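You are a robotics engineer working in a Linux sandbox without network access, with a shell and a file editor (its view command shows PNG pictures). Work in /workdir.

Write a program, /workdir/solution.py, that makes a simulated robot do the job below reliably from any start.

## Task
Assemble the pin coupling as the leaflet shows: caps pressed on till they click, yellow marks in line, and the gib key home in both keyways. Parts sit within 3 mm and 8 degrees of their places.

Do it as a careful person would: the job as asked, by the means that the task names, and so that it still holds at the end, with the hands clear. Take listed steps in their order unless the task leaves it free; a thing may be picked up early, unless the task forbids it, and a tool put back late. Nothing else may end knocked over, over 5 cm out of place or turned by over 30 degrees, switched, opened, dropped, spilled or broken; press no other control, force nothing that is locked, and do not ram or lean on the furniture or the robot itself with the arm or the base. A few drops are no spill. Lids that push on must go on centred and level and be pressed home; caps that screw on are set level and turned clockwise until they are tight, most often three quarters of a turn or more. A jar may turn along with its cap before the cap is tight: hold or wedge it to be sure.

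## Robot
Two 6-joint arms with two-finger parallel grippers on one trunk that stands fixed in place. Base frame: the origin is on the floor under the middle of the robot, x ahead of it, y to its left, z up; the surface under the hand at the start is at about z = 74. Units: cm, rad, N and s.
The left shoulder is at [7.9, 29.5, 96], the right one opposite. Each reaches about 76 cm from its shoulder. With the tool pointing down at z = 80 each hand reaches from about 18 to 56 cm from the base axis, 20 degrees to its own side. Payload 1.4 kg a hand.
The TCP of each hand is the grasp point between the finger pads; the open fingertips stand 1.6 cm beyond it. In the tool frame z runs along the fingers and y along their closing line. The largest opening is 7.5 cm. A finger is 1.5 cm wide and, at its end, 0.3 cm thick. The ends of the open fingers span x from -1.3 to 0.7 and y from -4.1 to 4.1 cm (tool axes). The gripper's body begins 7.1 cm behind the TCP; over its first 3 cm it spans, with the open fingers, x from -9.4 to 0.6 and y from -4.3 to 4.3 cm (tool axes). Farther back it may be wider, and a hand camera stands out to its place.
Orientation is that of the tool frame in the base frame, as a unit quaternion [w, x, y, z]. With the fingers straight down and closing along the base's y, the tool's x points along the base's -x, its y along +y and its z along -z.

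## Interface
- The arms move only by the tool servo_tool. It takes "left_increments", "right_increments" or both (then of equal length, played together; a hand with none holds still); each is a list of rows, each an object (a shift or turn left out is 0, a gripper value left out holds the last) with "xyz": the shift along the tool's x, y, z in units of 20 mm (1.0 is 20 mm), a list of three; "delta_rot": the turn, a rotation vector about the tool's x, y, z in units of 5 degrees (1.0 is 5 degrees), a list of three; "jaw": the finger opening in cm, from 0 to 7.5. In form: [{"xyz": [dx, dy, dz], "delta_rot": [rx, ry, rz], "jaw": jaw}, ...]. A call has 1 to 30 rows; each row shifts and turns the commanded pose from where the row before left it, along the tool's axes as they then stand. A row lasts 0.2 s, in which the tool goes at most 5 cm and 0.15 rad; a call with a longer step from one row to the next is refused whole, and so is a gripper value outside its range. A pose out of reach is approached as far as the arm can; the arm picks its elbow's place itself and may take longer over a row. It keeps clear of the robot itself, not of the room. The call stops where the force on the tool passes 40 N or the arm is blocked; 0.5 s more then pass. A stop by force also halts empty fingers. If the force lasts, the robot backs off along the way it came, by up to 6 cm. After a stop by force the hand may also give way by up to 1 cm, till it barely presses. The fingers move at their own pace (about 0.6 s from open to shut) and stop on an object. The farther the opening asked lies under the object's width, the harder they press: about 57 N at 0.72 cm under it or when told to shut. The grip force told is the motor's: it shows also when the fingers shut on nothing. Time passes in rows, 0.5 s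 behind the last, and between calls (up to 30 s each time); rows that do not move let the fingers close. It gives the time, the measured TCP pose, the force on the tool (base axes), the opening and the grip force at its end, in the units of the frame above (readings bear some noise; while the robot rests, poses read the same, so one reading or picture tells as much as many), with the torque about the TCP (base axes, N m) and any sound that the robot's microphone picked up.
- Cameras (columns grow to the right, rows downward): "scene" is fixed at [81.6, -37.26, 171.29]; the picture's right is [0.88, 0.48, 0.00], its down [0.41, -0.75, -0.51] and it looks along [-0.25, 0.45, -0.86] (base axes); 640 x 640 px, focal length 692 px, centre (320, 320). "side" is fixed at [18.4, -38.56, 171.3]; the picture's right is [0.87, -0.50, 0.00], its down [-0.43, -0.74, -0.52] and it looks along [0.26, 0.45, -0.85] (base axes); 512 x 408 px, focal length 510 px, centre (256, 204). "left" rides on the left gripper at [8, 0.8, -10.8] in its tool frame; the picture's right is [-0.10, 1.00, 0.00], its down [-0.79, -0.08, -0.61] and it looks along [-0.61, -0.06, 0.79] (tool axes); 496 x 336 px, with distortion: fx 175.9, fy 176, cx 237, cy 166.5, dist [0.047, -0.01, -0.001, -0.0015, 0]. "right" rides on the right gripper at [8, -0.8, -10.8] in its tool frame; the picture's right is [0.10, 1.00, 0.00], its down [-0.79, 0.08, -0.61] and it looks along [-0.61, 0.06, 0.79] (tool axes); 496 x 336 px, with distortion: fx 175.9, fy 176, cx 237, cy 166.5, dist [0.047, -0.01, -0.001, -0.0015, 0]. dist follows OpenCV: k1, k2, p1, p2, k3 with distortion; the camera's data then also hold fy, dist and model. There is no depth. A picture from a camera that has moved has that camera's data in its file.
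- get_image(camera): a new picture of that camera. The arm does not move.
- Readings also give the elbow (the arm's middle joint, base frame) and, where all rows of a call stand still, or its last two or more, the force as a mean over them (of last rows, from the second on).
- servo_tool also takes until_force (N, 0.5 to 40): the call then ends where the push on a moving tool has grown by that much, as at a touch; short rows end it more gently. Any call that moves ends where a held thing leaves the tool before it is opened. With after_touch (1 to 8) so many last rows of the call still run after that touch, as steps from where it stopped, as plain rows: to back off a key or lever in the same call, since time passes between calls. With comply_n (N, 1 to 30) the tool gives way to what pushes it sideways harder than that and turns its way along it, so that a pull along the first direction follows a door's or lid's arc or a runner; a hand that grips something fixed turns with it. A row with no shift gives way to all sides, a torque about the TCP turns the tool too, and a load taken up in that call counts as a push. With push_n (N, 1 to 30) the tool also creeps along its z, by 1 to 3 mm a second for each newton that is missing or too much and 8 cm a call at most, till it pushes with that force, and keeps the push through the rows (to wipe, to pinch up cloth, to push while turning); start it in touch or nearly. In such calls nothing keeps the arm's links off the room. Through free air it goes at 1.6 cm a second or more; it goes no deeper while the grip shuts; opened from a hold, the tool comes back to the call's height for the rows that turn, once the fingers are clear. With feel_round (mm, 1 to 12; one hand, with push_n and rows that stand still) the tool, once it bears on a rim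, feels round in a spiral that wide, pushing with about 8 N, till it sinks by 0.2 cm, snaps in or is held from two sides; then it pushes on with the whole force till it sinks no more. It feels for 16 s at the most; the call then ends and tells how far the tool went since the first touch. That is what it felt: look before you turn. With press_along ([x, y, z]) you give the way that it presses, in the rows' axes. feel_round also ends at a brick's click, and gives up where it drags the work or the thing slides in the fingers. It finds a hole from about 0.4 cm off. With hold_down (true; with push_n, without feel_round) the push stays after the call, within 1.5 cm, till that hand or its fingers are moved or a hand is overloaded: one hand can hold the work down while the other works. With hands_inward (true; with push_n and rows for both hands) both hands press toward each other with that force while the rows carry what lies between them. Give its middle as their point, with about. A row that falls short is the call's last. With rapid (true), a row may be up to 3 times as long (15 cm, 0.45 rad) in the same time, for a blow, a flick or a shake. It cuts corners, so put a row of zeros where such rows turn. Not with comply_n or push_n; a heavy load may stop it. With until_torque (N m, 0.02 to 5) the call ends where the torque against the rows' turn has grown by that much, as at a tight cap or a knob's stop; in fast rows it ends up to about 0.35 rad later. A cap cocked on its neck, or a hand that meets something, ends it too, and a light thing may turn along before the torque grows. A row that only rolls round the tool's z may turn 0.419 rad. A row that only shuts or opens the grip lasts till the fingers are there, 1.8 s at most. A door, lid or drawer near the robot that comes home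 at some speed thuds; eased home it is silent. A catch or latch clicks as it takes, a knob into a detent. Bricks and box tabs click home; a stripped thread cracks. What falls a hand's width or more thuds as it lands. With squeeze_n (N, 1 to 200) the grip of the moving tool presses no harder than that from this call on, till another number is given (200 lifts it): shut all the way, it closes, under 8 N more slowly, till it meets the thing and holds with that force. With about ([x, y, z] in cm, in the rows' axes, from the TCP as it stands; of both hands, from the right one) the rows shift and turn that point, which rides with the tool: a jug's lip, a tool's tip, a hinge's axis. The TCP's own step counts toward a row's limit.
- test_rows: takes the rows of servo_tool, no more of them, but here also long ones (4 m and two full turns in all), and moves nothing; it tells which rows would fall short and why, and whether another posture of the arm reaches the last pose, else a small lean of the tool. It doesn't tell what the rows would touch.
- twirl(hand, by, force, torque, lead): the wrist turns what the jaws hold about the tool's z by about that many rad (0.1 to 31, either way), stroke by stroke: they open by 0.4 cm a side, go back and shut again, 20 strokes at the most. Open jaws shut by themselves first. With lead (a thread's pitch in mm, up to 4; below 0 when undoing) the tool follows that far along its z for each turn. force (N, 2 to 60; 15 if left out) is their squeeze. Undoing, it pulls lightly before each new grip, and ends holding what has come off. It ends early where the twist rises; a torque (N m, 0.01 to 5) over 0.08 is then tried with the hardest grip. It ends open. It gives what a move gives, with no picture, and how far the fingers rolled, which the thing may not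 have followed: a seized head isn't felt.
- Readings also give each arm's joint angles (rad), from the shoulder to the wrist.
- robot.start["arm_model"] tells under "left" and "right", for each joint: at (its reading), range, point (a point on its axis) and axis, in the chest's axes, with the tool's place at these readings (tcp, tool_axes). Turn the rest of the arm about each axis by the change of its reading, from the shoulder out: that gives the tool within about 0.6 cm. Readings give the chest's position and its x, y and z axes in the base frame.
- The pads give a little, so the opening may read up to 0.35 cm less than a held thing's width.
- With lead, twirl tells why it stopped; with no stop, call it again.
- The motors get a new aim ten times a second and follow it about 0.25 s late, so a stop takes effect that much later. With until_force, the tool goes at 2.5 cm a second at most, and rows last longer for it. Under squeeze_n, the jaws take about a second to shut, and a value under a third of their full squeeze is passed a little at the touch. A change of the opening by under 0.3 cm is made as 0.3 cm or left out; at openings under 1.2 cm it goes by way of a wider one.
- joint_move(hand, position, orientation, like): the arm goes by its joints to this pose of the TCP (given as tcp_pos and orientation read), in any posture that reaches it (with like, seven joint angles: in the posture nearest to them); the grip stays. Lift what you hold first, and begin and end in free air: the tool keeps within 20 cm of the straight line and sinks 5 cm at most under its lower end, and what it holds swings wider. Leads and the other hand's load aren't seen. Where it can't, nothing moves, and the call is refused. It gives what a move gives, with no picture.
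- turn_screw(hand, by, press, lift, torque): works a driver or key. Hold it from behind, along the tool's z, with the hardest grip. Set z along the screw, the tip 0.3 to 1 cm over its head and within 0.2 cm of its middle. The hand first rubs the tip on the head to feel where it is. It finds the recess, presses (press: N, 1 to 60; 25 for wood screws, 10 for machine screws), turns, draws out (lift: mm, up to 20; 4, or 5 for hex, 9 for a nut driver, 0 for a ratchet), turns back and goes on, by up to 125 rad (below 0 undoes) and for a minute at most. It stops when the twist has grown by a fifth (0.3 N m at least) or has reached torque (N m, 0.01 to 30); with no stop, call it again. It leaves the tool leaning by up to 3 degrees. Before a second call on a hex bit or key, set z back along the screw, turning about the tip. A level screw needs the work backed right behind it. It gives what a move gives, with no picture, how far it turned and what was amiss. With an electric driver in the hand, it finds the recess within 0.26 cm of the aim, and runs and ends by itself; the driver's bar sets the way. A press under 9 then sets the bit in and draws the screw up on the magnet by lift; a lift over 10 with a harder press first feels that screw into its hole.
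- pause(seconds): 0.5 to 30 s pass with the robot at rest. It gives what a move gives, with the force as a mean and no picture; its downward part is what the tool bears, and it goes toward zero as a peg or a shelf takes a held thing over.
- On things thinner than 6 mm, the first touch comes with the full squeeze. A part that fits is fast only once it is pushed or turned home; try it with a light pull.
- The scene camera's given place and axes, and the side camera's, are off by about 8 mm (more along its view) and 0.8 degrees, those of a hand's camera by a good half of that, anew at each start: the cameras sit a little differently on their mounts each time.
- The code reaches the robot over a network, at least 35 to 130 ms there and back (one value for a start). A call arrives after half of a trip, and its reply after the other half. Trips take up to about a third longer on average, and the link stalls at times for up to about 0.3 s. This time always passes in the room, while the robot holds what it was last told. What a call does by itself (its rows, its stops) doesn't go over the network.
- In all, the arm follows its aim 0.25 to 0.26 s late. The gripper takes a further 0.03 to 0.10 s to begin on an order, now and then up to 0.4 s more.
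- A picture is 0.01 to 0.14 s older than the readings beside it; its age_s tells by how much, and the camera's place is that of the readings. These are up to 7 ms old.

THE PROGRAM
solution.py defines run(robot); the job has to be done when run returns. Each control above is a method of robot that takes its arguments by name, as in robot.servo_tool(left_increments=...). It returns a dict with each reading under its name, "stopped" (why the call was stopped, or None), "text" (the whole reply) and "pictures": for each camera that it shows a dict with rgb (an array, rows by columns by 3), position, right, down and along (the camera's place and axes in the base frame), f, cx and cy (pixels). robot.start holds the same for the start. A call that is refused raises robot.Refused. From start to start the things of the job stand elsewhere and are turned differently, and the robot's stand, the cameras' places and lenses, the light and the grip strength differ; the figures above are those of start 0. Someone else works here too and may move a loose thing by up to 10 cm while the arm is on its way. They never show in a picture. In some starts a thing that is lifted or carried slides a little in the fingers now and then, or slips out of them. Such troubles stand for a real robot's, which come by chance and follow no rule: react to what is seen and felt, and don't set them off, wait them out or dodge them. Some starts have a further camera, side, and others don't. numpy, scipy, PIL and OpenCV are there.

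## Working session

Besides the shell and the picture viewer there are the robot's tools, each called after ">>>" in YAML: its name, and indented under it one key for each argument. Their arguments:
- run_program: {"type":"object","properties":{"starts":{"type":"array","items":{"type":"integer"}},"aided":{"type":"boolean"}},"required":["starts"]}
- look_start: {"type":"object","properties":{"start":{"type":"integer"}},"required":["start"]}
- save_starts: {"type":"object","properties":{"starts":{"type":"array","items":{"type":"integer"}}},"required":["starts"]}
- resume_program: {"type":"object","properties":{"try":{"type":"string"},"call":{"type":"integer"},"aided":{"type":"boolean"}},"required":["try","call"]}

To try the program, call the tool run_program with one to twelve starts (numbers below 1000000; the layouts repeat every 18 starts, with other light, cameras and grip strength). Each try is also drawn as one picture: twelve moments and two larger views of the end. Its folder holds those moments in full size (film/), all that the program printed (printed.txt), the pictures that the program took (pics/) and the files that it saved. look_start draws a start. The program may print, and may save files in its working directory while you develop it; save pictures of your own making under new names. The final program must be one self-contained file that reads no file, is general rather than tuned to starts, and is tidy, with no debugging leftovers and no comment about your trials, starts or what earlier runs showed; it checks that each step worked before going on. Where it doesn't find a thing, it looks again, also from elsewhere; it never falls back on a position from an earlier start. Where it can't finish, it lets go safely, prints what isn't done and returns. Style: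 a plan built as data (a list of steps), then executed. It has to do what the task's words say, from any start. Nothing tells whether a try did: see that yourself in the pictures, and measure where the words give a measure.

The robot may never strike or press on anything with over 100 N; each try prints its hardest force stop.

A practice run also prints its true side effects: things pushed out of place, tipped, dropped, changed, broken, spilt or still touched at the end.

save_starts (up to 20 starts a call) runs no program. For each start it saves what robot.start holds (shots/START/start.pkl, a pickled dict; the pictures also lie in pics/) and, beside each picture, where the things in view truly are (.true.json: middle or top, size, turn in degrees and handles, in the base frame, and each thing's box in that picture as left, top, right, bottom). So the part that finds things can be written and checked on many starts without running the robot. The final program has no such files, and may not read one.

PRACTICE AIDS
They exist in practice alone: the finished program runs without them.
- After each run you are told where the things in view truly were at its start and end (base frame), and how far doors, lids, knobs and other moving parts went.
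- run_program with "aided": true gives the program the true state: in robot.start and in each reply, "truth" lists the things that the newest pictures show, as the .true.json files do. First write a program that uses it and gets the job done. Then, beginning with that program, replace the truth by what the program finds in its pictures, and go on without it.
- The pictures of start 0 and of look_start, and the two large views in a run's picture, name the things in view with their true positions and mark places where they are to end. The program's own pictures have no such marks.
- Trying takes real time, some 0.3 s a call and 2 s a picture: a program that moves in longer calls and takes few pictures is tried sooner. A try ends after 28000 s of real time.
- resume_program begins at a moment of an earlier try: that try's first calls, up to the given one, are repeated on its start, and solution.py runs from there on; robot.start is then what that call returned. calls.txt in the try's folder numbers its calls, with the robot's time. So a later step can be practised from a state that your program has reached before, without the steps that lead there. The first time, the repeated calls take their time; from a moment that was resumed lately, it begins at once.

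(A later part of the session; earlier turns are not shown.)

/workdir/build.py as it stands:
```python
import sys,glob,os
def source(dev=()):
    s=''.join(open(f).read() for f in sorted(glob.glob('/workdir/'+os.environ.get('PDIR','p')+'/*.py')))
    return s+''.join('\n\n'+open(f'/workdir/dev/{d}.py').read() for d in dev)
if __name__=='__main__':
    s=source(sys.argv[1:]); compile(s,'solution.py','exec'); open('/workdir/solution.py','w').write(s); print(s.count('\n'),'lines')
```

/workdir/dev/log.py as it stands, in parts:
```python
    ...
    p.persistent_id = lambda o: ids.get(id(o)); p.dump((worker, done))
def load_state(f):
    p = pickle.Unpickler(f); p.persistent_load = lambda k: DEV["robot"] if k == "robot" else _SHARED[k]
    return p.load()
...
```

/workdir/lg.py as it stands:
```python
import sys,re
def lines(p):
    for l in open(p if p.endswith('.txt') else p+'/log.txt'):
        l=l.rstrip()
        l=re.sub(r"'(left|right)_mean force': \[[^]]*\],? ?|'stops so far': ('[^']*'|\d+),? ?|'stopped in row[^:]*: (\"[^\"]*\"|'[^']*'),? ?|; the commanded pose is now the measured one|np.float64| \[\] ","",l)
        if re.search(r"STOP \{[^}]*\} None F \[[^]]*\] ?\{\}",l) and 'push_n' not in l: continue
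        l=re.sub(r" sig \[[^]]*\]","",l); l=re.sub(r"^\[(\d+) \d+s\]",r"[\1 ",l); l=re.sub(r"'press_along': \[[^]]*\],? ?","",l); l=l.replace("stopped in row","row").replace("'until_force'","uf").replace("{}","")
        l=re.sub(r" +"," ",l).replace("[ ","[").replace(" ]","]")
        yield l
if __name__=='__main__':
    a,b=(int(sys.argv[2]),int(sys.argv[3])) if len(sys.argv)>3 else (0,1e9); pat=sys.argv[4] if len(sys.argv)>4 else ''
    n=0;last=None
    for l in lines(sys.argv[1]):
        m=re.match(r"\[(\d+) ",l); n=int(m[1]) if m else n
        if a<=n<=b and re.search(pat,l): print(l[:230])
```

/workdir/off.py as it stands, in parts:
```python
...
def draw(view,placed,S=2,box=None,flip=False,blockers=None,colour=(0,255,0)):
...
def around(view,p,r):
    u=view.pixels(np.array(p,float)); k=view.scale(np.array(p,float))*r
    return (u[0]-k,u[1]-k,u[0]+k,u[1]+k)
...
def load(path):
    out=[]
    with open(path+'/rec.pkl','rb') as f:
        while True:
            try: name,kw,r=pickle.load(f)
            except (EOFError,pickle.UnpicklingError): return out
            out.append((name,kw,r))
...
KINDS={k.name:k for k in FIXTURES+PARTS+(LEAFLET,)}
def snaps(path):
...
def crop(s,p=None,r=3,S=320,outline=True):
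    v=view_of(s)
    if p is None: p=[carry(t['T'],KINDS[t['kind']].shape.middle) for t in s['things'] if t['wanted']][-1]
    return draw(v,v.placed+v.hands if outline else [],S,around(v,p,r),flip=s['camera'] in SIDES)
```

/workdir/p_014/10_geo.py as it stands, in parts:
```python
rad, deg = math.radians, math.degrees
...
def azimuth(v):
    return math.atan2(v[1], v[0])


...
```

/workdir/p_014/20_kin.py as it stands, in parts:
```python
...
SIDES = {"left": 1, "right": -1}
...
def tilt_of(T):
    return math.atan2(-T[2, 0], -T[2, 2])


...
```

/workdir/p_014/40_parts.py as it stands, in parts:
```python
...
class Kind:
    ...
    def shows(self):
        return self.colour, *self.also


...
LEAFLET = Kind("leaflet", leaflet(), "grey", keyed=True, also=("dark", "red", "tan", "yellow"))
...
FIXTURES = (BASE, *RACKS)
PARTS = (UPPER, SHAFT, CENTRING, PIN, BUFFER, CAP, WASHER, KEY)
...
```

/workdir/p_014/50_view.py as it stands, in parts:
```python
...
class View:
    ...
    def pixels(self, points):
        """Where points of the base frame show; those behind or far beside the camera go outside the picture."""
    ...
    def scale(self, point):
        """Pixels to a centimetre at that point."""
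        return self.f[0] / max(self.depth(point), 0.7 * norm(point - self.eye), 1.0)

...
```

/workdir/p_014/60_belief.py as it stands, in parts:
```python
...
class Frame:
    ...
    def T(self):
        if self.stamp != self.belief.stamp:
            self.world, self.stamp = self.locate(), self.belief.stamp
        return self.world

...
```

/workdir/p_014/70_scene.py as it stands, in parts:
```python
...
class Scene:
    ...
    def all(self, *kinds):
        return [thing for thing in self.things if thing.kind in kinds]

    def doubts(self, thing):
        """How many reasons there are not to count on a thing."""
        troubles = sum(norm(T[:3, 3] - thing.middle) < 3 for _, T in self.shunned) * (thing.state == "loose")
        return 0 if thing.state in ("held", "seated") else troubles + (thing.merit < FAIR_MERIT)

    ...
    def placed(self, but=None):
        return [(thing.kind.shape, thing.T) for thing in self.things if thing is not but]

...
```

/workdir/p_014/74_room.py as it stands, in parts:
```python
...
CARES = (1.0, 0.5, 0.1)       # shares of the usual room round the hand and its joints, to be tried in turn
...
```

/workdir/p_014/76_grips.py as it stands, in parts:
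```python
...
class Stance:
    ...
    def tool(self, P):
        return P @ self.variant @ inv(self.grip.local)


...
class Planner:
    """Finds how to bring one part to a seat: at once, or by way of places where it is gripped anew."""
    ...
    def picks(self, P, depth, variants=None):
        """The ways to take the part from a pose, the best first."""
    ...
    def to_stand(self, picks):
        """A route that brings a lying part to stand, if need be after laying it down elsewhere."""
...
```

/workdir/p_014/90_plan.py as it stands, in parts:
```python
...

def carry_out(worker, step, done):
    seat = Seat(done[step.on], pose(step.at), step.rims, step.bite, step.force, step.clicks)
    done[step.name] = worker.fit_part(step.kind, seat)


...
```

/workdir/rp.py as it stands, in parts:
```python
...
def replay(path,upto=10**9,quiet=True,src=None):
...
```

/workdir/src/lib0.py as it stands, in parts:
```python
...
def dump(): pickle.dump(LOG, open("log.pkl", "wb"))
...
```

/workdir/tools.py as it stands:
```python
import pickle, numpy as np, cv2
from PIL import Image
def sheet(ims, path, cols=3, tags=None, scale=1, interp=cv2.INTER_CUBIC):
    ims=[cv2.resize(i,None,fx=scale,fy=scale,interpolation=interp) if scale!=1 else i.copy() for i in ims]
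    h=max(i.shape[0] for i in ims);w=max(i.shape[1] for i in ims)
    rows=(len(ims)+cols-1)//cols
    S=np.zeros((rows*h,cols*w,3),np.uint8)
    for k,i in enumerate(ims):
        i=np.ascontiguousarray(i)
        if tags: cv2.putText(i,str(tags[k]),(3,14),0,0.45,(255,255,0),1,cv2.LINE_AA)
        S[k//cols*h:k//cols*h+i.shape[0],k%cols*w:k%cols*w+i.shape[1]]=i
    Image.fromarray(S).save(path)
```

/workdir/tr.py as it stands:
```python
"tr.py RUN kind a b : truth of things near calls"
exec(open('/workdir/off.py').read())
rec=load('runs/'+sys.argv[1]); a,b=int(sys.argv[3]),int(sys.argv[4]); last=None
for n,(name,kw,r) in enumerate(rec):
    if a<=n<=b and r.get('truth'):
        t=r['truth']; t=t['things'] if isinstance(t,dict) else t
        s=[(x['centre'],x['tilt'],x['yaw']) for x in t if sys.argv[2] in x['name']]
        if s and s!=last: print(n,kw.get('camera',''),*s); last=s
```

View /workdir/v/a.png

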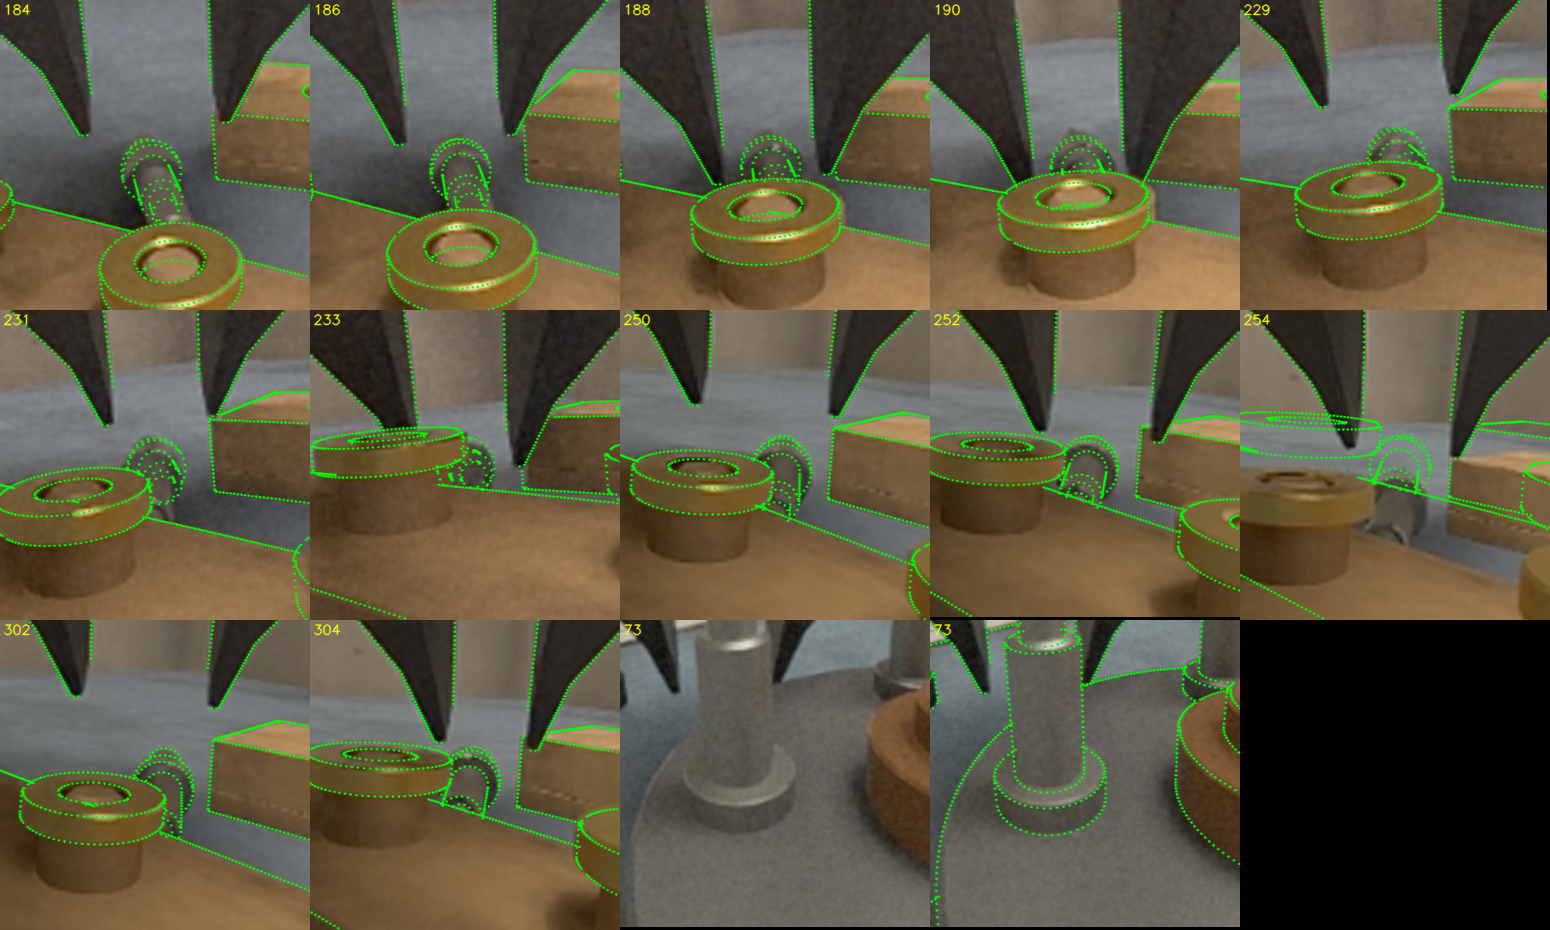

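```bash
cd /workdir && echo 84; python3 lg.py runs/014_start84 0 9999 | awk '/STEP cap 4/,/STEP upper/' | cut -c1-170 | grep -v SEARCHED | head -50; python3 tr.py 014_start84 cap 600 760 | tail -8 | cut -c1-220; echo 79;  python3 lg.py runs/014_start79 0 9999 | awk '/STEP pin 4/,/STEP washer 1/' | cut -c1-170 | grep -v "SEARCHED\|forget"; python3 lg.py runs/014_start79 0 9999 | awk '/STEP shaft/,/STEP gib/' | cut -c1-170 | grep -v SEARCHED
```

```text
84
[575 STEP cap 4
[575 PICK cap [38.08 -10.69 73.99] right tilt 25 head 30 open 3.0 cost 0.8
[578 confirm [38.12 -10.48 73.97] rate 0.83 sur 0.6
[580 confirm [38.13 -10.47 73.97] rate 0.86 sur 0.7
[585 picked w 1.51 F 29.5 grip err mm/deg [-0.9 0. 0.15 0. -0.53 -0.04]
[587 PUT cap [48.16 1.9 81.83] (0.6,) pin
[588 forget cap [47.5 1.06 83.9]
[588 TROUBLE the cap left the fingers
[599 PICK cap [39.63 -4.19 74.02] left tilt 25 head -45 open 3.0 cost 0.8
[601 confirm [39.91 -4.35 74.03] rate 0.74 sur 0.3
[603 confirm [39.92 -4.36 74.01] rate 0.7 sur 0.3
[608 picked w 1.04 F 29.8 grip err mm/deg [-2.39 0. -0.19 -0. 0.25 -0.32]
[610 PUT cap [48.17 1.89 81.83] (0.6,) pin
[612 watch from [-23.13 -23.25 10.4] left tilt 25 head -30
[614 obs off [-0.17 1.14 20.44] lean 0.1 low:0.72/2 pin:0.73/1 cap:0.48/0 | low:0.76/3 pin:0.44/1
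[617 obs off [-0.42 -1.87 9.81] lean 0.2 low:0.72/4 pin:0.66/1 cap:0.40/0 | low:0.74/1 pin:0.30/0
[620 obs off [-0.99 -0.78 10.19] lean 0.2 low:0.74/1 pin:0.67/0 cap:0.37/0 | low:0.74/1 pin:0.40/0
[623 obs off [0.43 1.11 10.4] lean 0.2 low:0.72/1 pin:0.64/1 cap:0.36/1 | low:0.75/1 pin:0.46/0
[624 STOP {uf: 8.0} row 7 (left hand): force F [-3.7 1.6 0.3]
[626 obs off [2.45 -0.25 3.44] lean 0.9 low:0.75/1 pin:0.60/2 cap:0.32/0 | low:0.75/2 pin:0.25/0
[626 insert -> True {'feel': False}
[627 STOP {'push_n': 25, } None F [-5.8 3.8 25.3]
[630 obs off [3.26 -0.8 4.86] lean 1.3 low:0.74/2 pin:0.66/1 cap:0.36/0 | low:0.74/2
[631 STOP {'push_n': 30, } None F [-7.7 4.4 28.]
[634 obs off [3.5 -0.99 5.53] lean 1.9 low:0.72/1 pin:0.68/2 cap:0.31/1 | low:0.74/2
[638 obs off [-0.11 0.17 2.36] lean 0.0 low:0.74/3 | low:0.75/1 pin:0.45/1 cap:0.24/5
[638 judge 0.01 [-0.05, 0.22] at [-0.22 0.13 2.35] lean 1
[639 STOP None F [2.1 -0.1 0.9]{'heard': 'thud'}
[641 judge 0.1 [0.1] at [-0.22 0.13 2.36] lean 1
[643 judge -0.07 [-0.07] at [-0.22 0.13 2.36] lean 1
[643 forget cap [48.19 1.86 82.07]
[643 TROUBLE the cap hasn't stayed in its place
[738 forget pin [30.95 44.2 75.1]
[738 FAILED cap 4 no cap can be found or reached
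[738 STEP upper half
692 left ([53.4, 1.6, 82.3], 0, -9.0) ([53.4, 6.4, 82.3], 0, -87.0) ([48.6, 6.4, 82.3], 0, -172.0)
716 left ([53.4, 1.6, 82.3], 0, -9.0) ([53.4, 6.4, 82.3], 0, -87.0)
718 left ([53.4, 1.6, 82.3], 0, -9.0) ([53.4, 6.4, 82.3], 0, -87.0) ([48.6, 6.4, 82.3], 0, -172.0)
722 left ([53.4, 1.6, 82.3], 0, -9.0) ([48.6, 6.4, 82.3], 0, -172.0)
724 right ([53.4, 1.6, 82.3], 0, -9.0) ([53.4, 6.4, 82.3], 0, -87.0) ([48.6, 6.4, 82.3], 0, -172.0)
728 right ([53.4, 1.6, 82.3], 0, -9.0) ([48.6, 6.4, 82.3], 0, -172.0)
732 right ([53.4, 1.6, 82.3], 0, -9.0) ([53.4, 6.4, 82.3], 0, -87.0)
734 right ([53.4, 1.6, 82.3], 0, -9.0) ([48.6, 6.4, 82.3], 0, -172.0)
79
[162 STEP pin 4
[162 PICK pin [32.63 25.45 74.01] right tilt 40 head 60 open 2.4 cost 1.1
[163 TROUBLE no way for the right hand
[163 PICK pin [32.63 25.45 74.01] left tilt 40 head 45 open 2.4 cost 0.9
[165 confirm [32.66 25.44 74.04] rate 0.82 sur 0.4
[167 confirm [32.63 25.42 74.06] rate 0.78 sur 0.7
[172 picked w 0.86 F 54.9 grip err mm/deg [0.21 0. -0.36 -0. -0. 0.32]
[174 PUT pin [47.18 -14.4 77.9] (1.3,) lower half
[175 TROUBLE the pin left the fingers
[185 PICK pin [43.82 7.53 75.02] lying left tilt 15 head -62 open 2.4 cost 1.2
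[187 confirm [43.82 7.44 75.01] rate 0.81 sur 0.3
[189 confirm [43.82 7.43 75.] rate 0.82 sur 0.2
[194 picked w 0.86 F 54.0 grip err mm/deg [0.2 0. -0.78 0. -0.6 0.24]
[196 PUT pin [28.9 -6.09 74.5] () None
[198 obs off [-2.43 -0.03 24.38] lean 0.2 low:0.77/4 pin:0.81/0
[199 STOP {uf: 8.0} row 12 (left hand): force F [0.4 -0.5 -0.5]
[200 obs off [5.92 -4.53 0.71] lean 2.2 low:0.85/3 pin:0.65/1
[200 insert -> True {'feel': False}
[203 obs off [1.4 -8.25 1.48] lean 1.8 low:0.78/1 pin:0.40/10
[203 judge 1.32 [1.32] at [0.16 -2.91 7.99] lean 78
[203 PICK pin [29.04 -6.92 74.65] lying right tilt -25 head -58 open 2.4 cost 1.6
[206 TROUBLE the pin rests otherwise than it seemed
[206 PICK pin [29.53 -7.59 74.] right tilt 15 head 45 open 2.4 cost 0.1
[208 TROUBLE the pin rests otherwise than it seemed
[237 PICK pin [29.15 -7.12 75.13] lying right tilt 51 head 121 open 2.4 cost 2.2
[239 TROUBLE the pin rests otherwise than it seemed
[268 PICK pin [29.12 -7.14 75.09] lying right tilt -32 head -57 open 2.4 cost 5.1
[270 confirm [29.07 -7.18 75.07] rate 0.41 sur 0.9
[272 confirm [29.07 -7.19 75.05] rate 0.47 sur 0.5
[284 TROUBLE the fingers missed the pin
[295 PICK pin [29.87 -7.25 75.04] lying right tilt 46 head 127 open 2.4 cost 5.2
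[297 TROUBLE the pin rests otherwise than it seemed
[326 FAILED pin 4 no pin can be found or reached
[326 STEP washer 1
[652 STEP shaft
[654 confirm [60.19 -13.9 73.95] rate 0.54 sur 1.1
[656 confirm [60.27 -13.86 73.94] rate 0.59 sur 0.2
[658 confirm [60.23 -13.96 73.96] rate 0.51 sur 0.3
[660 confirm [60.25 -13.92 73.96] rate 0.56 sur 0.3
[663 confirm [60.2 -13.88 73.96] rate 0.79 sur 5.6
[663 KEYWAY 78.0 base -91.7
[663 PICK shaft [60.2 -13.88 73.96] right tilt 33 head 33 open 3.4 cost 0.7
[666 confirm [60.27 -13.99 73.99] rate 0.51 sur 0.4
[668 confirm [60.24 -13.95 74.01] rate 0.57 sur 6.2
[673 picked w 1.92 F 54.0 grip err mm/deg [-0.47 -0.47 -0.27 0.26 -0.25 -0.45]
[675 PUT shaft [42. -24. 74.] () None
[676 forget shaft [59.52 -14.36 85.94]
[676 TROUBLE the shaft left the fingers
[687 forget gib key [27.87 47.01 74.32]
[687 forget shaft [30.59 -6.98 74.95]
[771 forget shaft [69.24 -2.63 77.11]
[771 FAILED shaft no shaft can be found or reached
[771 STEP gib key
```

```bash
cd /workdir && python3 lg.py runs/014_start85 0 9999 'STEP (cap|up|sha|gib)|PICK (cap|shaft)|TROUBLE|picked.* 1\.[0-6]|PUT (cap|shaft)|KEYWAY' | cut -c1-110 | grep -v "rests other" | tail -42; python3 tr.py 014_start79 "shaft" 670 700 | tail -3 | cut -c1-200;  python3 tr.py 014_start79 "drive pin" 170 326 | sed 's/(\[\(53.4\|48.6\)[^)]*)//g' | uniq -f2 | cut -c1-150; python3 - <<'E'
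from off import *
im=[];tags=[]
def add(run,ns,p=None,r=3,o=1):
    for s in snaps('runs/014_start%d'%run):
        if s['n'] in ns: im.append(crop(s,p if p is None else np.array(p),r,255,o)); tags.append(f"{run}:{s['n']}")
add(84,(601,603,605,610),(39.9,-4.35,74.5),2.2)
add(84,(601,),(39.9,-4.35,74.5),2.2,0)
add(84,(619,),(48.2,1.9,83),2.2)
add(79,(187,189,191,193,198,200,203,206,208,239,270,272),None,4)
sheet(im,'v/a.png',6,tags)
E
```

```text
[636 picked w 1.49 F 36.1 grip err mm/deg [-0.95 -0. 0.28 -0. 0.15 -0.48]
[638 PUT cap [49.35 1.95 81.8] (0.6,) pin
[656 STEP cap 4
[656 PICK cap [66.66 -11.25 74.53] lying right tilt 51 head 20 open 3.0 cost 1.4
[667 picked w 1.5 F 34.9 grip err mm/deg [-0.01 -0. -0.57 0. -0.12 0.03]
[669 PUT cap [49.43 -2.8 81.8] (0.6,) pin
[725 TROUBLE the cap doesn't go in
[725 PUT cap [32. 0. 74.] () None
[733 PICK cap [32. -0.02 73.99] right tilt 25 head 45 open 3.0 cost 0.8
[735 PICK cap [31.45 0.37 75.04] lying right tilt -32 head -39 open 3.0 cost 2.2
[766 PICK cap [31.98 -0.07 74.] right tilt 25 head 90 open 3.0 cost 0.8
[797 PICK cap [31.66 0.51 74.86] lying left tilt -15 head -53 open 3.0 cost 1.6
[827 PICK cap [32.04 -0.04 74.01] right tilt 25 head -0 open 3.0 cost 0.9
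[829 PICK cap [31.7 0.42 74.8] lying right tilt -15 head -44 open 3.0 cost 2.5
[831 PICK cap [32.02 -0.04 74.] left tilt 25 head -30 open 3.0 cost 0.8
[834 PICK cap [32.31 -0.32 74.85] lying right tilt -25 head 134 open 3.0 cost 1.7
[837 PICK cap [31.91 0.08 74.] left tilt 25 head -90 open 3.0 cost 0.8
[840 PICK cap [32.36 -0.41 74.8] lying left tilt 51 head -40 open 3.0 cost 1.7
[849 picked w 1.5 F 35.2 grip err mm/deg [-0.14 0. 1.67 0. -0.99 -0.18]
[851 PUT cap [49.36 -2.92 81.79] (0.6,) pin
[852 TROUBLE the cap left the fingers
[862 PICK cap [34.43 4.49 74.] right tilt 25 head 120 open 3.0 cost 1.1
[871 picked w 1.5 F 35.3 grip err mm/deg [-0.06 0. 0.27 -0. -0.41 0.]
[873 PUT cap [49.37 -2.91 81.79] (0.6,) pin
[901 STEP upper half
[958 STEP shaft
[962 KEYWAY -14.0 base -89.3
[962 PICK shaft [50.07 46. 74.02] left tilt 33 head 31 open 3.4 cost 0.4
[971 picked w 1.92 F 60.1 grip err mm/deg [-0.71 0.71 1.02 0.16 0.16 0.24]
[973 PUT shaft [51.69 -0.42 80.81] (2.8,) upper half
[974 TROUBLE the shaft left the fingers
[982 PICK shaft [49.4 46.6 74.81] lying left tilt 15 head 130 open 3.4 cost 0.8
[993 PUT shaft [29.32 9.55 75.] () None
[1002 PICK shaft [29.39 9.31 75.18] lying right tilt -25 head -31 open 3.4 cost 2.1
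[1014 PUT shaft [42. 10. 74.] () None
[1031 TROUBLE the shaft isn't where it was
[1043 KEYWAY -134.0 base -89.2
[1043 PICK shaft [42.59 10.31 74.] right tilt 33 head 1 open 3.4 cost 0.8
[1053 picked w 1.9 F 60.1 grip err mm/deg [1.38 1.38 1.02 0.54 -0.55 0.25]
[1055 PUT shaft [51.69 -0.41 80.81] (2.8,) upper half
[1079 KEYWAY -90.9 base -89.2
[1079 STEP gib key
693 left ([61.2, -11.0, 75.0], 90, 46.0) ([67.1, 4.2, 75.0], 0, -78.0)
695 left ([61.2, -11.0, 75.0], 90, 46.0)
697 left ([61.2, -11.0, 75.0], 90, 46.0) ([67.1, 4.2, 75.0], 0, -78.0)
170  ([33.1, 25.9, 76.2], 0, -53.0)   
173  ([33.1, 25.9, 78.3], 0, -53.0)   
175  ([45.7, 6.4, 74.7], 98, -169.0)   
194  ([45.8, 6.5, 74.7], 98, -172.0)   
195  ([45.6, 6.5, 76.5], 98, -172.0)   
197  ([31.0, -7.5, 77.3], 78, -118.0)   
199  ([31.9, -7.9, 75.0], 76, -115.0)   
201  ([31.8, -8.5, 74.7], 98, 71.0)   
277  ([31.7, -8.5, 74.7], 98, 58.0)   
279  ([31.3, -8.9, 74.7], 98, 48.0)   
280 right ([31.2, -8.9, 74.7], 98, 48.0)   
281  ([31.2, -9.0, 74.7], 98, 47.0)   
283  ([32.7, -8.4, 74.7], 98, 63.0)   
```

View /workdir/v/a.png

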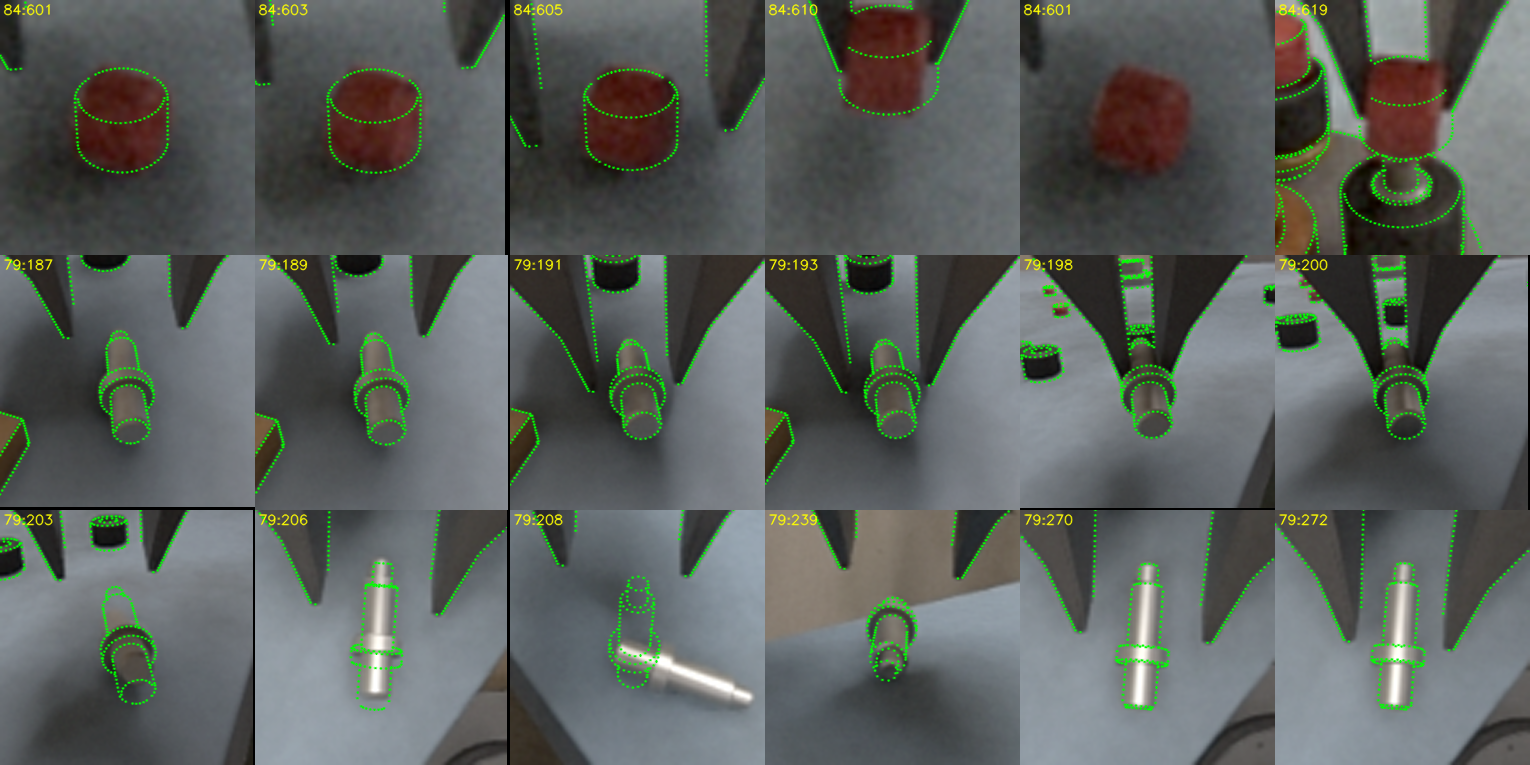

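```bash
cd /workdir && cat > cap.py <<'E'
"cap.py RUN step a b : replay from that step's saved state; dump scene and views of every search between calls a and b"
import sys,glob,pickle,rp,io
def dumper(ns,f):
    shared=dict(ns['_SHARED']); shared.update({n:ns[n] for n in ('View','Fit','Shape','Hull','Drum','Outline')})
    ids={id(v):k for k,v in shared.items()}; ids[id(ns['DEV']['robot'])]='robot'
    p=pickle.Pickler(f); p.persistent_id=lambda o: ids.get(id(o)); return p
def from_step(run,step,upto=10**9,src=None):
    path=glob.glob(f'runs/{run}/state_*_{step}.pkl')[0]; n=int(path.split('state_')[1].split('_')[0])
    ns=rp.replay('runs/'+run,upto,src=src); rob=ns['ROBOT']; ns['DEV']['robot']=rob
    for _ in range(n): pickle.load(rob.f)
    rob.n=n; worker,done=ns['load_state'](open(path,'rb'))
    def go():
        try:
            names=[s.name.replace(' ','') for s in ns['PLAN']]
            for s in ns['PLAN'][names.index(step):]: ns['carry_out'](worker,s,done)
        except rp.End: pass
    return ns,worker,go
if __name__=='__main__':
    run,step,a,b=sys.argv[1],sys.argv[2],int(sys.argv[3]),int(sys.argv[4])
    ns,worker,go=from_step(run,step,b); f0=ns['Search'].find_all
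    def hook(s):
        n=ns['ROBOT'].n
        if n>=a:
            with open(f'v/search_{run}_{n}.pkl','wb') as f: dumper(ns,f).dump((s.scene,s.views))
            print('saved',n,len(s.views))
        f0(s)
    ns['Search'].find_all=hook; go()
E
cat >> off.py <<'E'
def load_pk(path):
    sh={f"{k.name}{i}":x for k in FIXTURES+PARTS+(LEAFLET,) for i,x in enumerate((k,*k.holds))}
    p=pickle.Unpickler(open(path,'rb')); p.persistent_load=lambda k: None if k=='robot' else sh[k] if k in sh else globals()[k]
    return p.load()
E
(python3 cap.py 014_start79 shaft 680 716 & python3 cap.py 014_start73 pin4 200 248; wait); python3 - <<'E'
from off import *
im=[];tags=[]
for f,p in (('014_start79_687',(60,-12.3,75)),('014_start79_715',(60,-12.3,75)),('014_start73_217',(66,42.7,77)),('014_start73_205',(58.3,1.6,75))):
    try: S,views=load_pk(f'v/search_{f}.pkl')
    except FileNotFoundError: print('no',f); continue
    p=np.array(p,float)
    vs=sorted([v for v in views if v.shows(v.pixels(p))],key=lambda v:-v.scale(p))[:6]
    for v in vs: im.append(draw(v,S.placed(),255,around(v,p,7))); tags.append(f[9:])
    while len(im)%6: im.append(np.zeros((255,255,3),np.uint8)); tags.append('')
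sheet(im,'v/a.png',6,tags)
E
```

```text
saved 687 6
saved 715 14
saved 205 14
saved 217 6
saved 247 14
```

View /workdir/v/a.png

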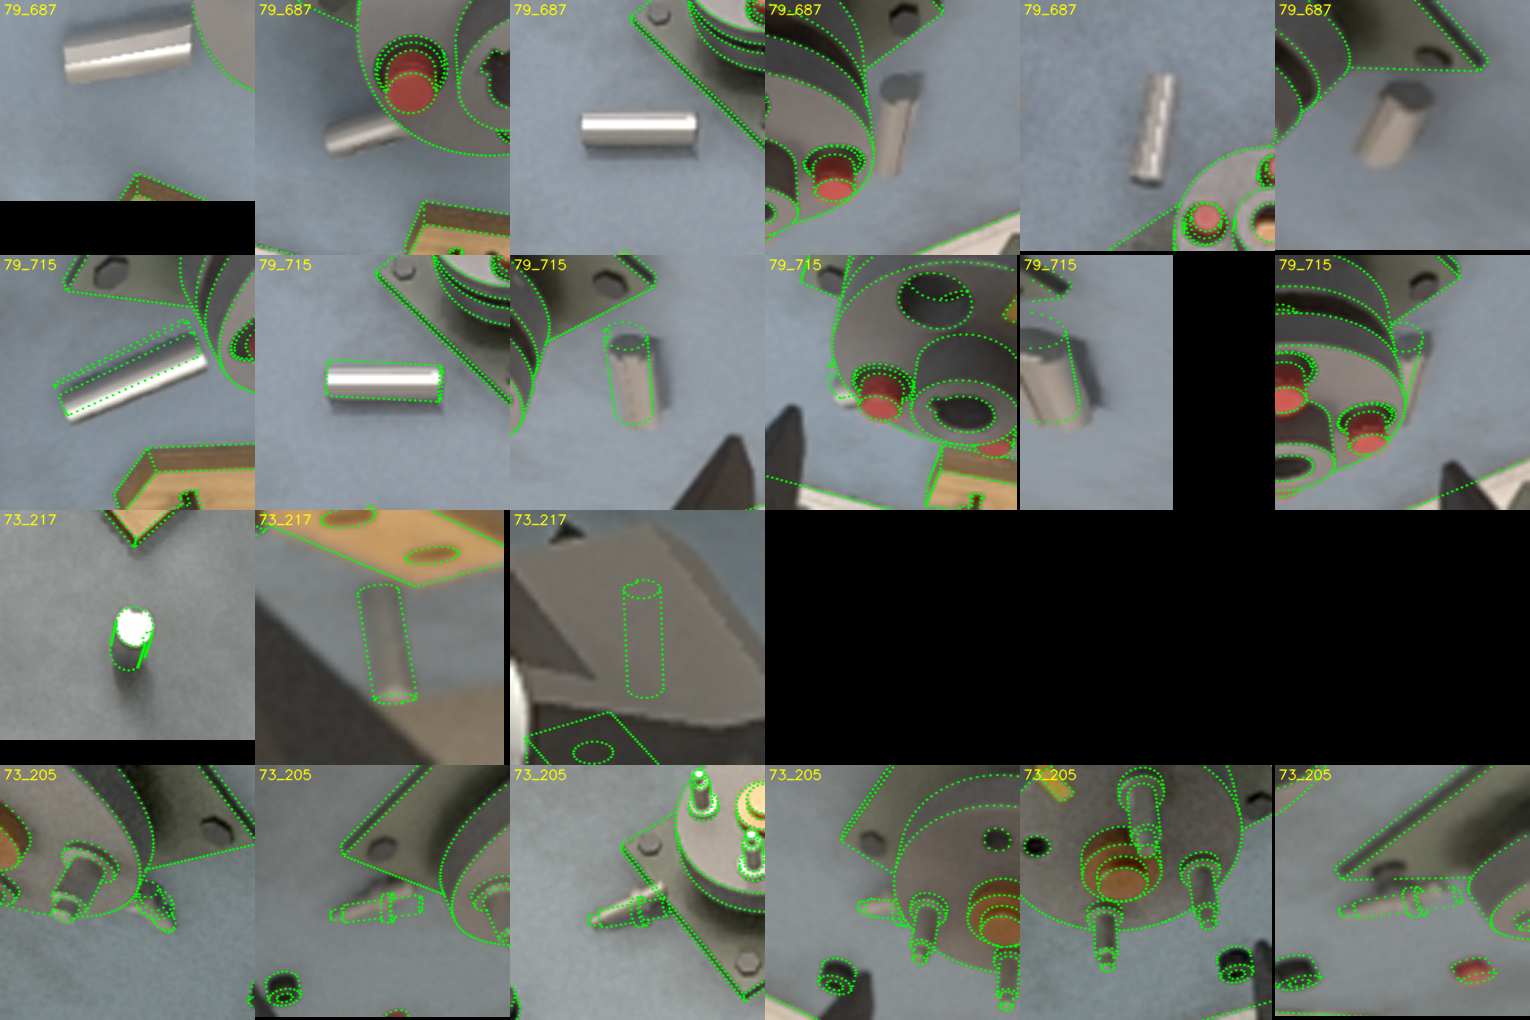

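```bash
cd /workdir && cat p/74_room.py; cat > t69.py <<'E'
from off import *
S,views=load_pk(sys.argv[1]); kind=KINDS[sys.argv[2]]
for t in S.all(kind):
    if t.state!='loose': continue
    print(t.T[:3,3],t.T[:3,2],'merit %.2f'%t.merit,S.doubts(t))
    for care in CARES:
        P=Planner(S,t,care); t0=time.time(); pk=P.picks(t.T,0)
        print(care,len(pk),[(p.hand.name[0],round(deg(tilt_of(p.tool(t.T)))),round(deg(azimuth(p.tool(t.T)[:3,1]))-90),round(p.cost,1)) for p in pk[:12]],'spots',len(P.free_spots))
        r=P.to_stand(pk); print('  ->',r.cost,r.pick and r.seat.T[:3,2:].T,'%.1fs'%(time.time()-t0))
E
python3 t69.py v/search_014_start79_715.pkl shaft; python3 t69.py v/search_014_start73_205.pkl pin
```

```text
# ---------------------------------------------------------------- room to move in

STAND = Shape(block((-20, 16.5), (-44, 44), (0, 86)), block((-20, 11), (-36, 36), (0, 130)))
ARM_GAP = 5.0       # between the balls of the two arms
TRAVEL_GAP = 1.5    # round a travelling hand
SAFE_HEIGHT = TABLE + 8.5     # over all loose things, wherever they may be
CARES = (1.0, 0.5, 0.1)       # shares of the usual room round the hand and its joints, to be tried in turn


class Room:
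    """What the hands have to keep clear of, as it stands now."""

    def __init__(self, scene, but=None, care=1.0):
        placed = [(STAND, pose())] + [(thing.kind.shape, thing.T) for thing in scene.things
                                      if thing is not but and thing.state != "held"]
        self.shapes = [(shape, inv(T)) for shape, T in placed]
        self.middles = np.array([carry(T, shape.middle) for shape, T in placed])
        self.radii = np.array([shape.radius for shape, _ in placed])
        self.right_end, self.left_end = scene.ends
        self.need = care * hand_skin()[:, 4]

    def gap(self, points, need):
        """The least room to spare, up to 3 cm, round points that each need some."""
        _, y, z = points.T
        gap = min(3.0, (np.minimum(z - TABLE, np.minimum(self.left_end - y, y - self.right_end)) - need).min())
        near = cdist(self.middles, points) < self.radii[:, None] + need + gap
        for i in np.flatnonzero(near.any(1)):
            shape, back = self.shapes[i]
            gap = min(gap, (shape.distance(carry(back, points[near[i]])) - (need + 0 * y)[near[i]]).min())
        return gap

    def hand_gap(self, T, width):
        return self.gap(carry(T, hand_points(width)), self.need)


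def hand_points(width):
    return hand_skin()[:, :3] + np.outer(hand_skin()[:, 3] * width / 2, Y)


def balls_gap(ours, theirs):
    return min((cdist(a[:, :3], b[:, :3]) - a[:, 3:] - b[:, 3]).min() for a, b in zip(ours, theirs))


def balls_at(hand, *poses):
    return np.concatenate([hand.balls(angles_of(hand.side, T)) for T in poses], axis=1)


def straight(side, start, end, step):
    """The joint angles along a straight move."""
    shift, spin = end[:3, 3] - start[:3, 3], turn_of(start[:3, :3].T @ end[:3, :3])
    n = max(1, math.ceil(norm(shift) / step), math.ceil(norm(spin) / 0.1))
    return [angles_of(side, pose(start[:3, 3] + s * shift, start[:3, :3] @ turn(s * spin))) for s in np.arange(1, n + 1) / n]


def raised(hand, T, height):
    """A pose lifted to at least that height, and drawn toward the shoulder as far as it then has to be."""
    inward = unit((root_of(hand.side) - T[:3, 3]) * (1, 1, 0))
    for back in (0, 1, 2, 4, 7, 11, -3, -6) if height > T[2, 3] else ():
        lifted = shifted(T, (height - T[2, 3]) * Z + back * inward)
        if hand.leeway_at(angles_of(hand.side, lifted)) > 0.02:
            return lifted
    return raised(hand, T, height - 2) if height > T[2, 3] else T


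def paced(side, corners):
    """A way through joint angles, its corners rounded and cut into rows that start and end gently."""
    corners = [q for a, b in zip(corners, corners[1:]) for q in np.linspace(a, b, 4)[:-1]] + [corners[-1]]
    for _ in range(2):
        corners = [corners[0]] + [a + s * (b - a) for a, b in zip(corners, corners[1:]) for s in (0.25, 0.75)] + [corners[-1]]
    poses = [chain(side, q)[0] for q in corners]
    steps = [twist_of(inv(a) @ b) for a, b in zip(poses, poses[1:])]
    gone = np.cumsum([0] + [max(norm(d[:3]) / 3.6, norm(d[3:]) / 0.12) + 1e-6 for d in steps])
    pace = np.cumsum([0.5] + [1] * max(0, math.ceil(gone[-1] - 1.4)) + [0.6, 0.3])
    return list(np.array([np.interp(pace * gone[-1] / pace[-1], gone, q) for q in np.transpose(corners)]).T)


def parks_of(side):
    """Poses in which a hand waits, ever farther out of the other's way."""
    return [pose(root_of(side) + reach * spun(rad(swing * side))[:3, 0] + 3 * Z, attitude(rad(swing * side), rad(tilt)))
            for reach, swing, tilt in ((27, 6, 10), (21, 15, 0), (22, 35, 0), (22, 60, 0))]


def detours(hand, goal):
    """Ever longer lists of joint angles by which a hand may go to a pose."""
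    held = carry(hand.held.local, hand.held.kind.shape.corners) if hand.held else np.zeros((0, 3))
    below = [(np.vstack([held, PAD_END * Z]) @ -T[2, :3]).max() for T in (hand.T, goal)]
    far, top = norm((goal - hand.T)[:2, 3]) > 5, max(hand.T[2, 3], goal[2, 3])

    def ends(height):
        return [angles_of(hand.side, raised(hand, T, max(height, far * (SAFE_HEIGHT + hang)))) for T, hang in zip((hand.T, goal), below)]

    for height in (0, top + 2, top + 5, top + 9, top + 14):
        yield ends(height)
    first, last = ends(top + 5)
    for park in parks_of(hand.side)[:2]:
        yield [first, angles_of(hand.side, park), last]
    for aside in np.random.default_rng(0).normal(0, (0.5, 0.4, 0.4, 0.4, 0.1, 0.4), (16, 6)):
        if hand.leeway_at((first + last) / 2 + aside) > 0.05:
            yield [first, (first + last) / 2 + aside, last]


def find_way(room, hand, other, goal, width, care=1.0):
    """Rows of joint angles that take a hand to a pose clear of everything, or None."""
    balls, start, end = other.balls(), hand.true_q, angles_of(hand.side, goal)

    def room_at(q):
        T = chain(hand.side, q)[0]
        gap = room.hand_gap(T, width)
        if hand.held:
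            gap = min(gap, room.gap(carry(T @ hand.held.local, hand.held.kind.shape.skin), 0.0))
        return gap, T[:3, 3]

    ends, apart = [room_at(start), room_at(end)], min(ARM_GAP, balls_gap(hand.balls(), balls)) - 1.5 + care

    def is_clear(q):
        if balls_gap(hand.balls(q), balls) < apart:
            return False
        gap, p = room_at(q)
        return gap > min([care * TRAVEL_GAP] + [there - 0.3 + care * (0.2 + 0.15 * norm(p - end)) for there, end in ends])

    for vias in detours(hand, goal) if is_clear(end) else ():
        way = paced(hand.side, [start, *vias, end])
        if all(is_clear(q) for a, b in zip([start] + way, way) for q in ((a + b) / 2, b)):
            return way
    return None
[ 61.74 -15.12  74.52] [-0.68  0.73 -0.06] merit 1.59 0
1.0 0 [] spots 12
  -> inf None 0.2s
0.5 0 [] spots 12
  -> inf None 0.2s
0.1 0 [] spots 12
  -> inf None 0.2s
[57.76  3.39 75.54] [ 0.78 -0.56 -0.29] merit 1.06 1
1.0 0 [] spots 12
  -> inf None 0.1s
0.5 0 [] spots 12
  -> inf None 0.1s
0.1 1 [('l', 33, -36, np.float64(4.0))] spots 12
  -> 6.742392408731897 [[ 0.49 -0.86 -0.15]
 [30.89 -6.07 75.06]] 2.4s
```

```bash
cd /workdir && grep -h -B8 "picked w" runs/014*/log.txt | awk '/PICK/{k=$4} /picked/{print k,$5}' | sort | awk '{if(!($1 in lo))lo[$1]=$2; hi[$1]=$2; n[$1]++} END{for(k in lo)print k,n[k],lo[k],hi[k]}'; python3 tr.py 014_start85 "cap" 650 860 | sed 's/(\[\(53.4\|48.6\)[^)]*)//g' | uniq -f2 | cut -c1-100 | grep "(" | uniq -f2 | head -12;  sed -n 118,189p p/30_shape.py; python3 - <<'E'
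from off import *
im=[];tags=[]
for s in snaps('runs/014_start85'):
    if s['n'] in (656,658,660,662,735,737,768,799,829,831,834,837,840,842,844,864) and s['camera'] in SIDES: im.append(crop(s,None,2,190,0)); tags.append(str(s['n']))
sheet(im,'v/a.png',8,tags)
E
```

```text
cap 49 1.04 1.52
washer 45 2.04 2.09
shaft 16 1.89 1.94
gib 17 0.45 0.5
buffer 52 1.71 2.12
upper 14 3.74 3.78
pin 49 0.83 0.9
centring 12 3.03 3.08
766 side    ([31.4, -0.3, 74.8], 90, 42.0)
    def skin(self):
        return np.vstack([skin_of(solid, 0.5) for solid in self.solids])

    @cached_property
    def core(self):
        """Points well inside it."""
        low, high = self.corners.min(0), self.corners.max(0)
        points = np.random.default_rng(0).uniform(low, high, (4000, 3))
        inside = self.distance(points) < -min(0.25, (high - low).min() / 4)
        for hole in [hole for solid in self.solids for hole in solid.holes]:
            inside &= hole.distance(points) > 0.1
        return points[inside][:150]

    def distance(self, p):
        return np.min([solid.distance(p) for solid in self.solids], axis=0)

    def may_hide(self, T, eye, point, radius):
        way, off = eye - point, carry(T, self.middle) - point
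        return norm(off - np.clip(off @ way / (way @ way), 0, 1) * way) < self.radius + radius

    def hides(self, points, eye, grow=-0.04):
        """Which of the points the shape hides from the eye."""
        reach, hidden = norm(eye - points, axis=1), np.zeros(len(points), bool)
        way = (eye - points) / reach[:, None]
        for solid in self.solids:
            near, far = solid.span(points, way, grow)
            near, far = np.maximum(near, 0.03), np.minimum(far, reach)
            if solid.holes and (far > near).any():
                spans = [hole.span(points, way, 0.05 + max(grow, 0)) for hole in solid.holes]
                for a, b in spans + spans[::-1]:
                    near = np.where((a <= near) & (b > near), b, near)
            hidden |= far > near
        return hidden

    @lru_cache(maxsize=500)
    def samples(self, step):
        """Points along the rims, with their radial directions and their rims' data, and points along the lines."""
        rims, lines = [np.zeros((0, 9))], [np.zeros((0, 6))]
        for r, z, at, out, up, bevel, notch in self.rims:
            n = max(10, int(2 * math.pi * r / step))
            a = (np.arange(n) + 0.5) * 2 * math.pi / n
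            radial = np.c_[np.cos(a), np.sin(a), np.zeros(n)]
            p = np.r_[at, z] + r * radial
            rims.append(np.c_[p, radial, np.tile((out, up, bevel), (n, 1))][(abs(p[:, 0]) >= notch) | (p[:, 1] < 0)])
        for a, b in self.lines:
            lines.append(points_along(a, b, step))
        return np.vstack(rims), np.vstack(lines)

    def edges(self, eye, step):
        """Points on the edges that the eye sees, their tangents, and their weights: creases count less."""
        rims, lines = self.samples(1.25 ** round(math.log(step, 1.25)))
        p, radial, (out, up, bevel) = rims[:, :3], rims[:, 3:6], rims[:, 6:].T
        flat, side = up * (eye[2] - p[:, 2]), out * ((eye - p) * radial).sum(1)
        crease, keep = (flat > 0) & (side > 0), (flat > 0) | (side > 0)
        share = np.where(crease, 0.5, (flat > 0) != (flat + side > 0))
        shown = p - (bevel * share * out)[:, None] * radial - np.outer(bevel * (1 - share) * up, Z)
        lines = [lines]
        for r, z0, z1, at, notch in self.walls:
            v = eye[:2] - at
            for sign in (1, -1) if norm(v) > 1.2 * r else ():
                a = azimuth(v) + sign * math.acos(r / norm(v))
                x, y = at[0] + r * math.cos(a), at[1] + r * math.sin(a)
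                if abs(x) >= notch or y < 0:
                    lines.append(points_along(np.array([x, y, z0]), np.array([x, y, z1]), step))
        lines = np.vstack(lines)
        seen = ~self.hides(np.vstack([p[keep], lines[:, :3]]), eye)
        tangents = np.vstack([radial[keep][:, [1, 0, 2]] * (-1, 1, 1), lines[:, 3:]])
        weights = np.concatenate([1 - 0.5 * crease[keep], np.ones(len(lines))])
        points, weights = np.vstack([shown[keep], lines[:, :3]])[seen], weights[seen]
        if self.inner < 1:
            weights *= np.where(self.hides(points, 2 * points - eye), self.inner, 1)
        return points, tangents[seen], weights
```

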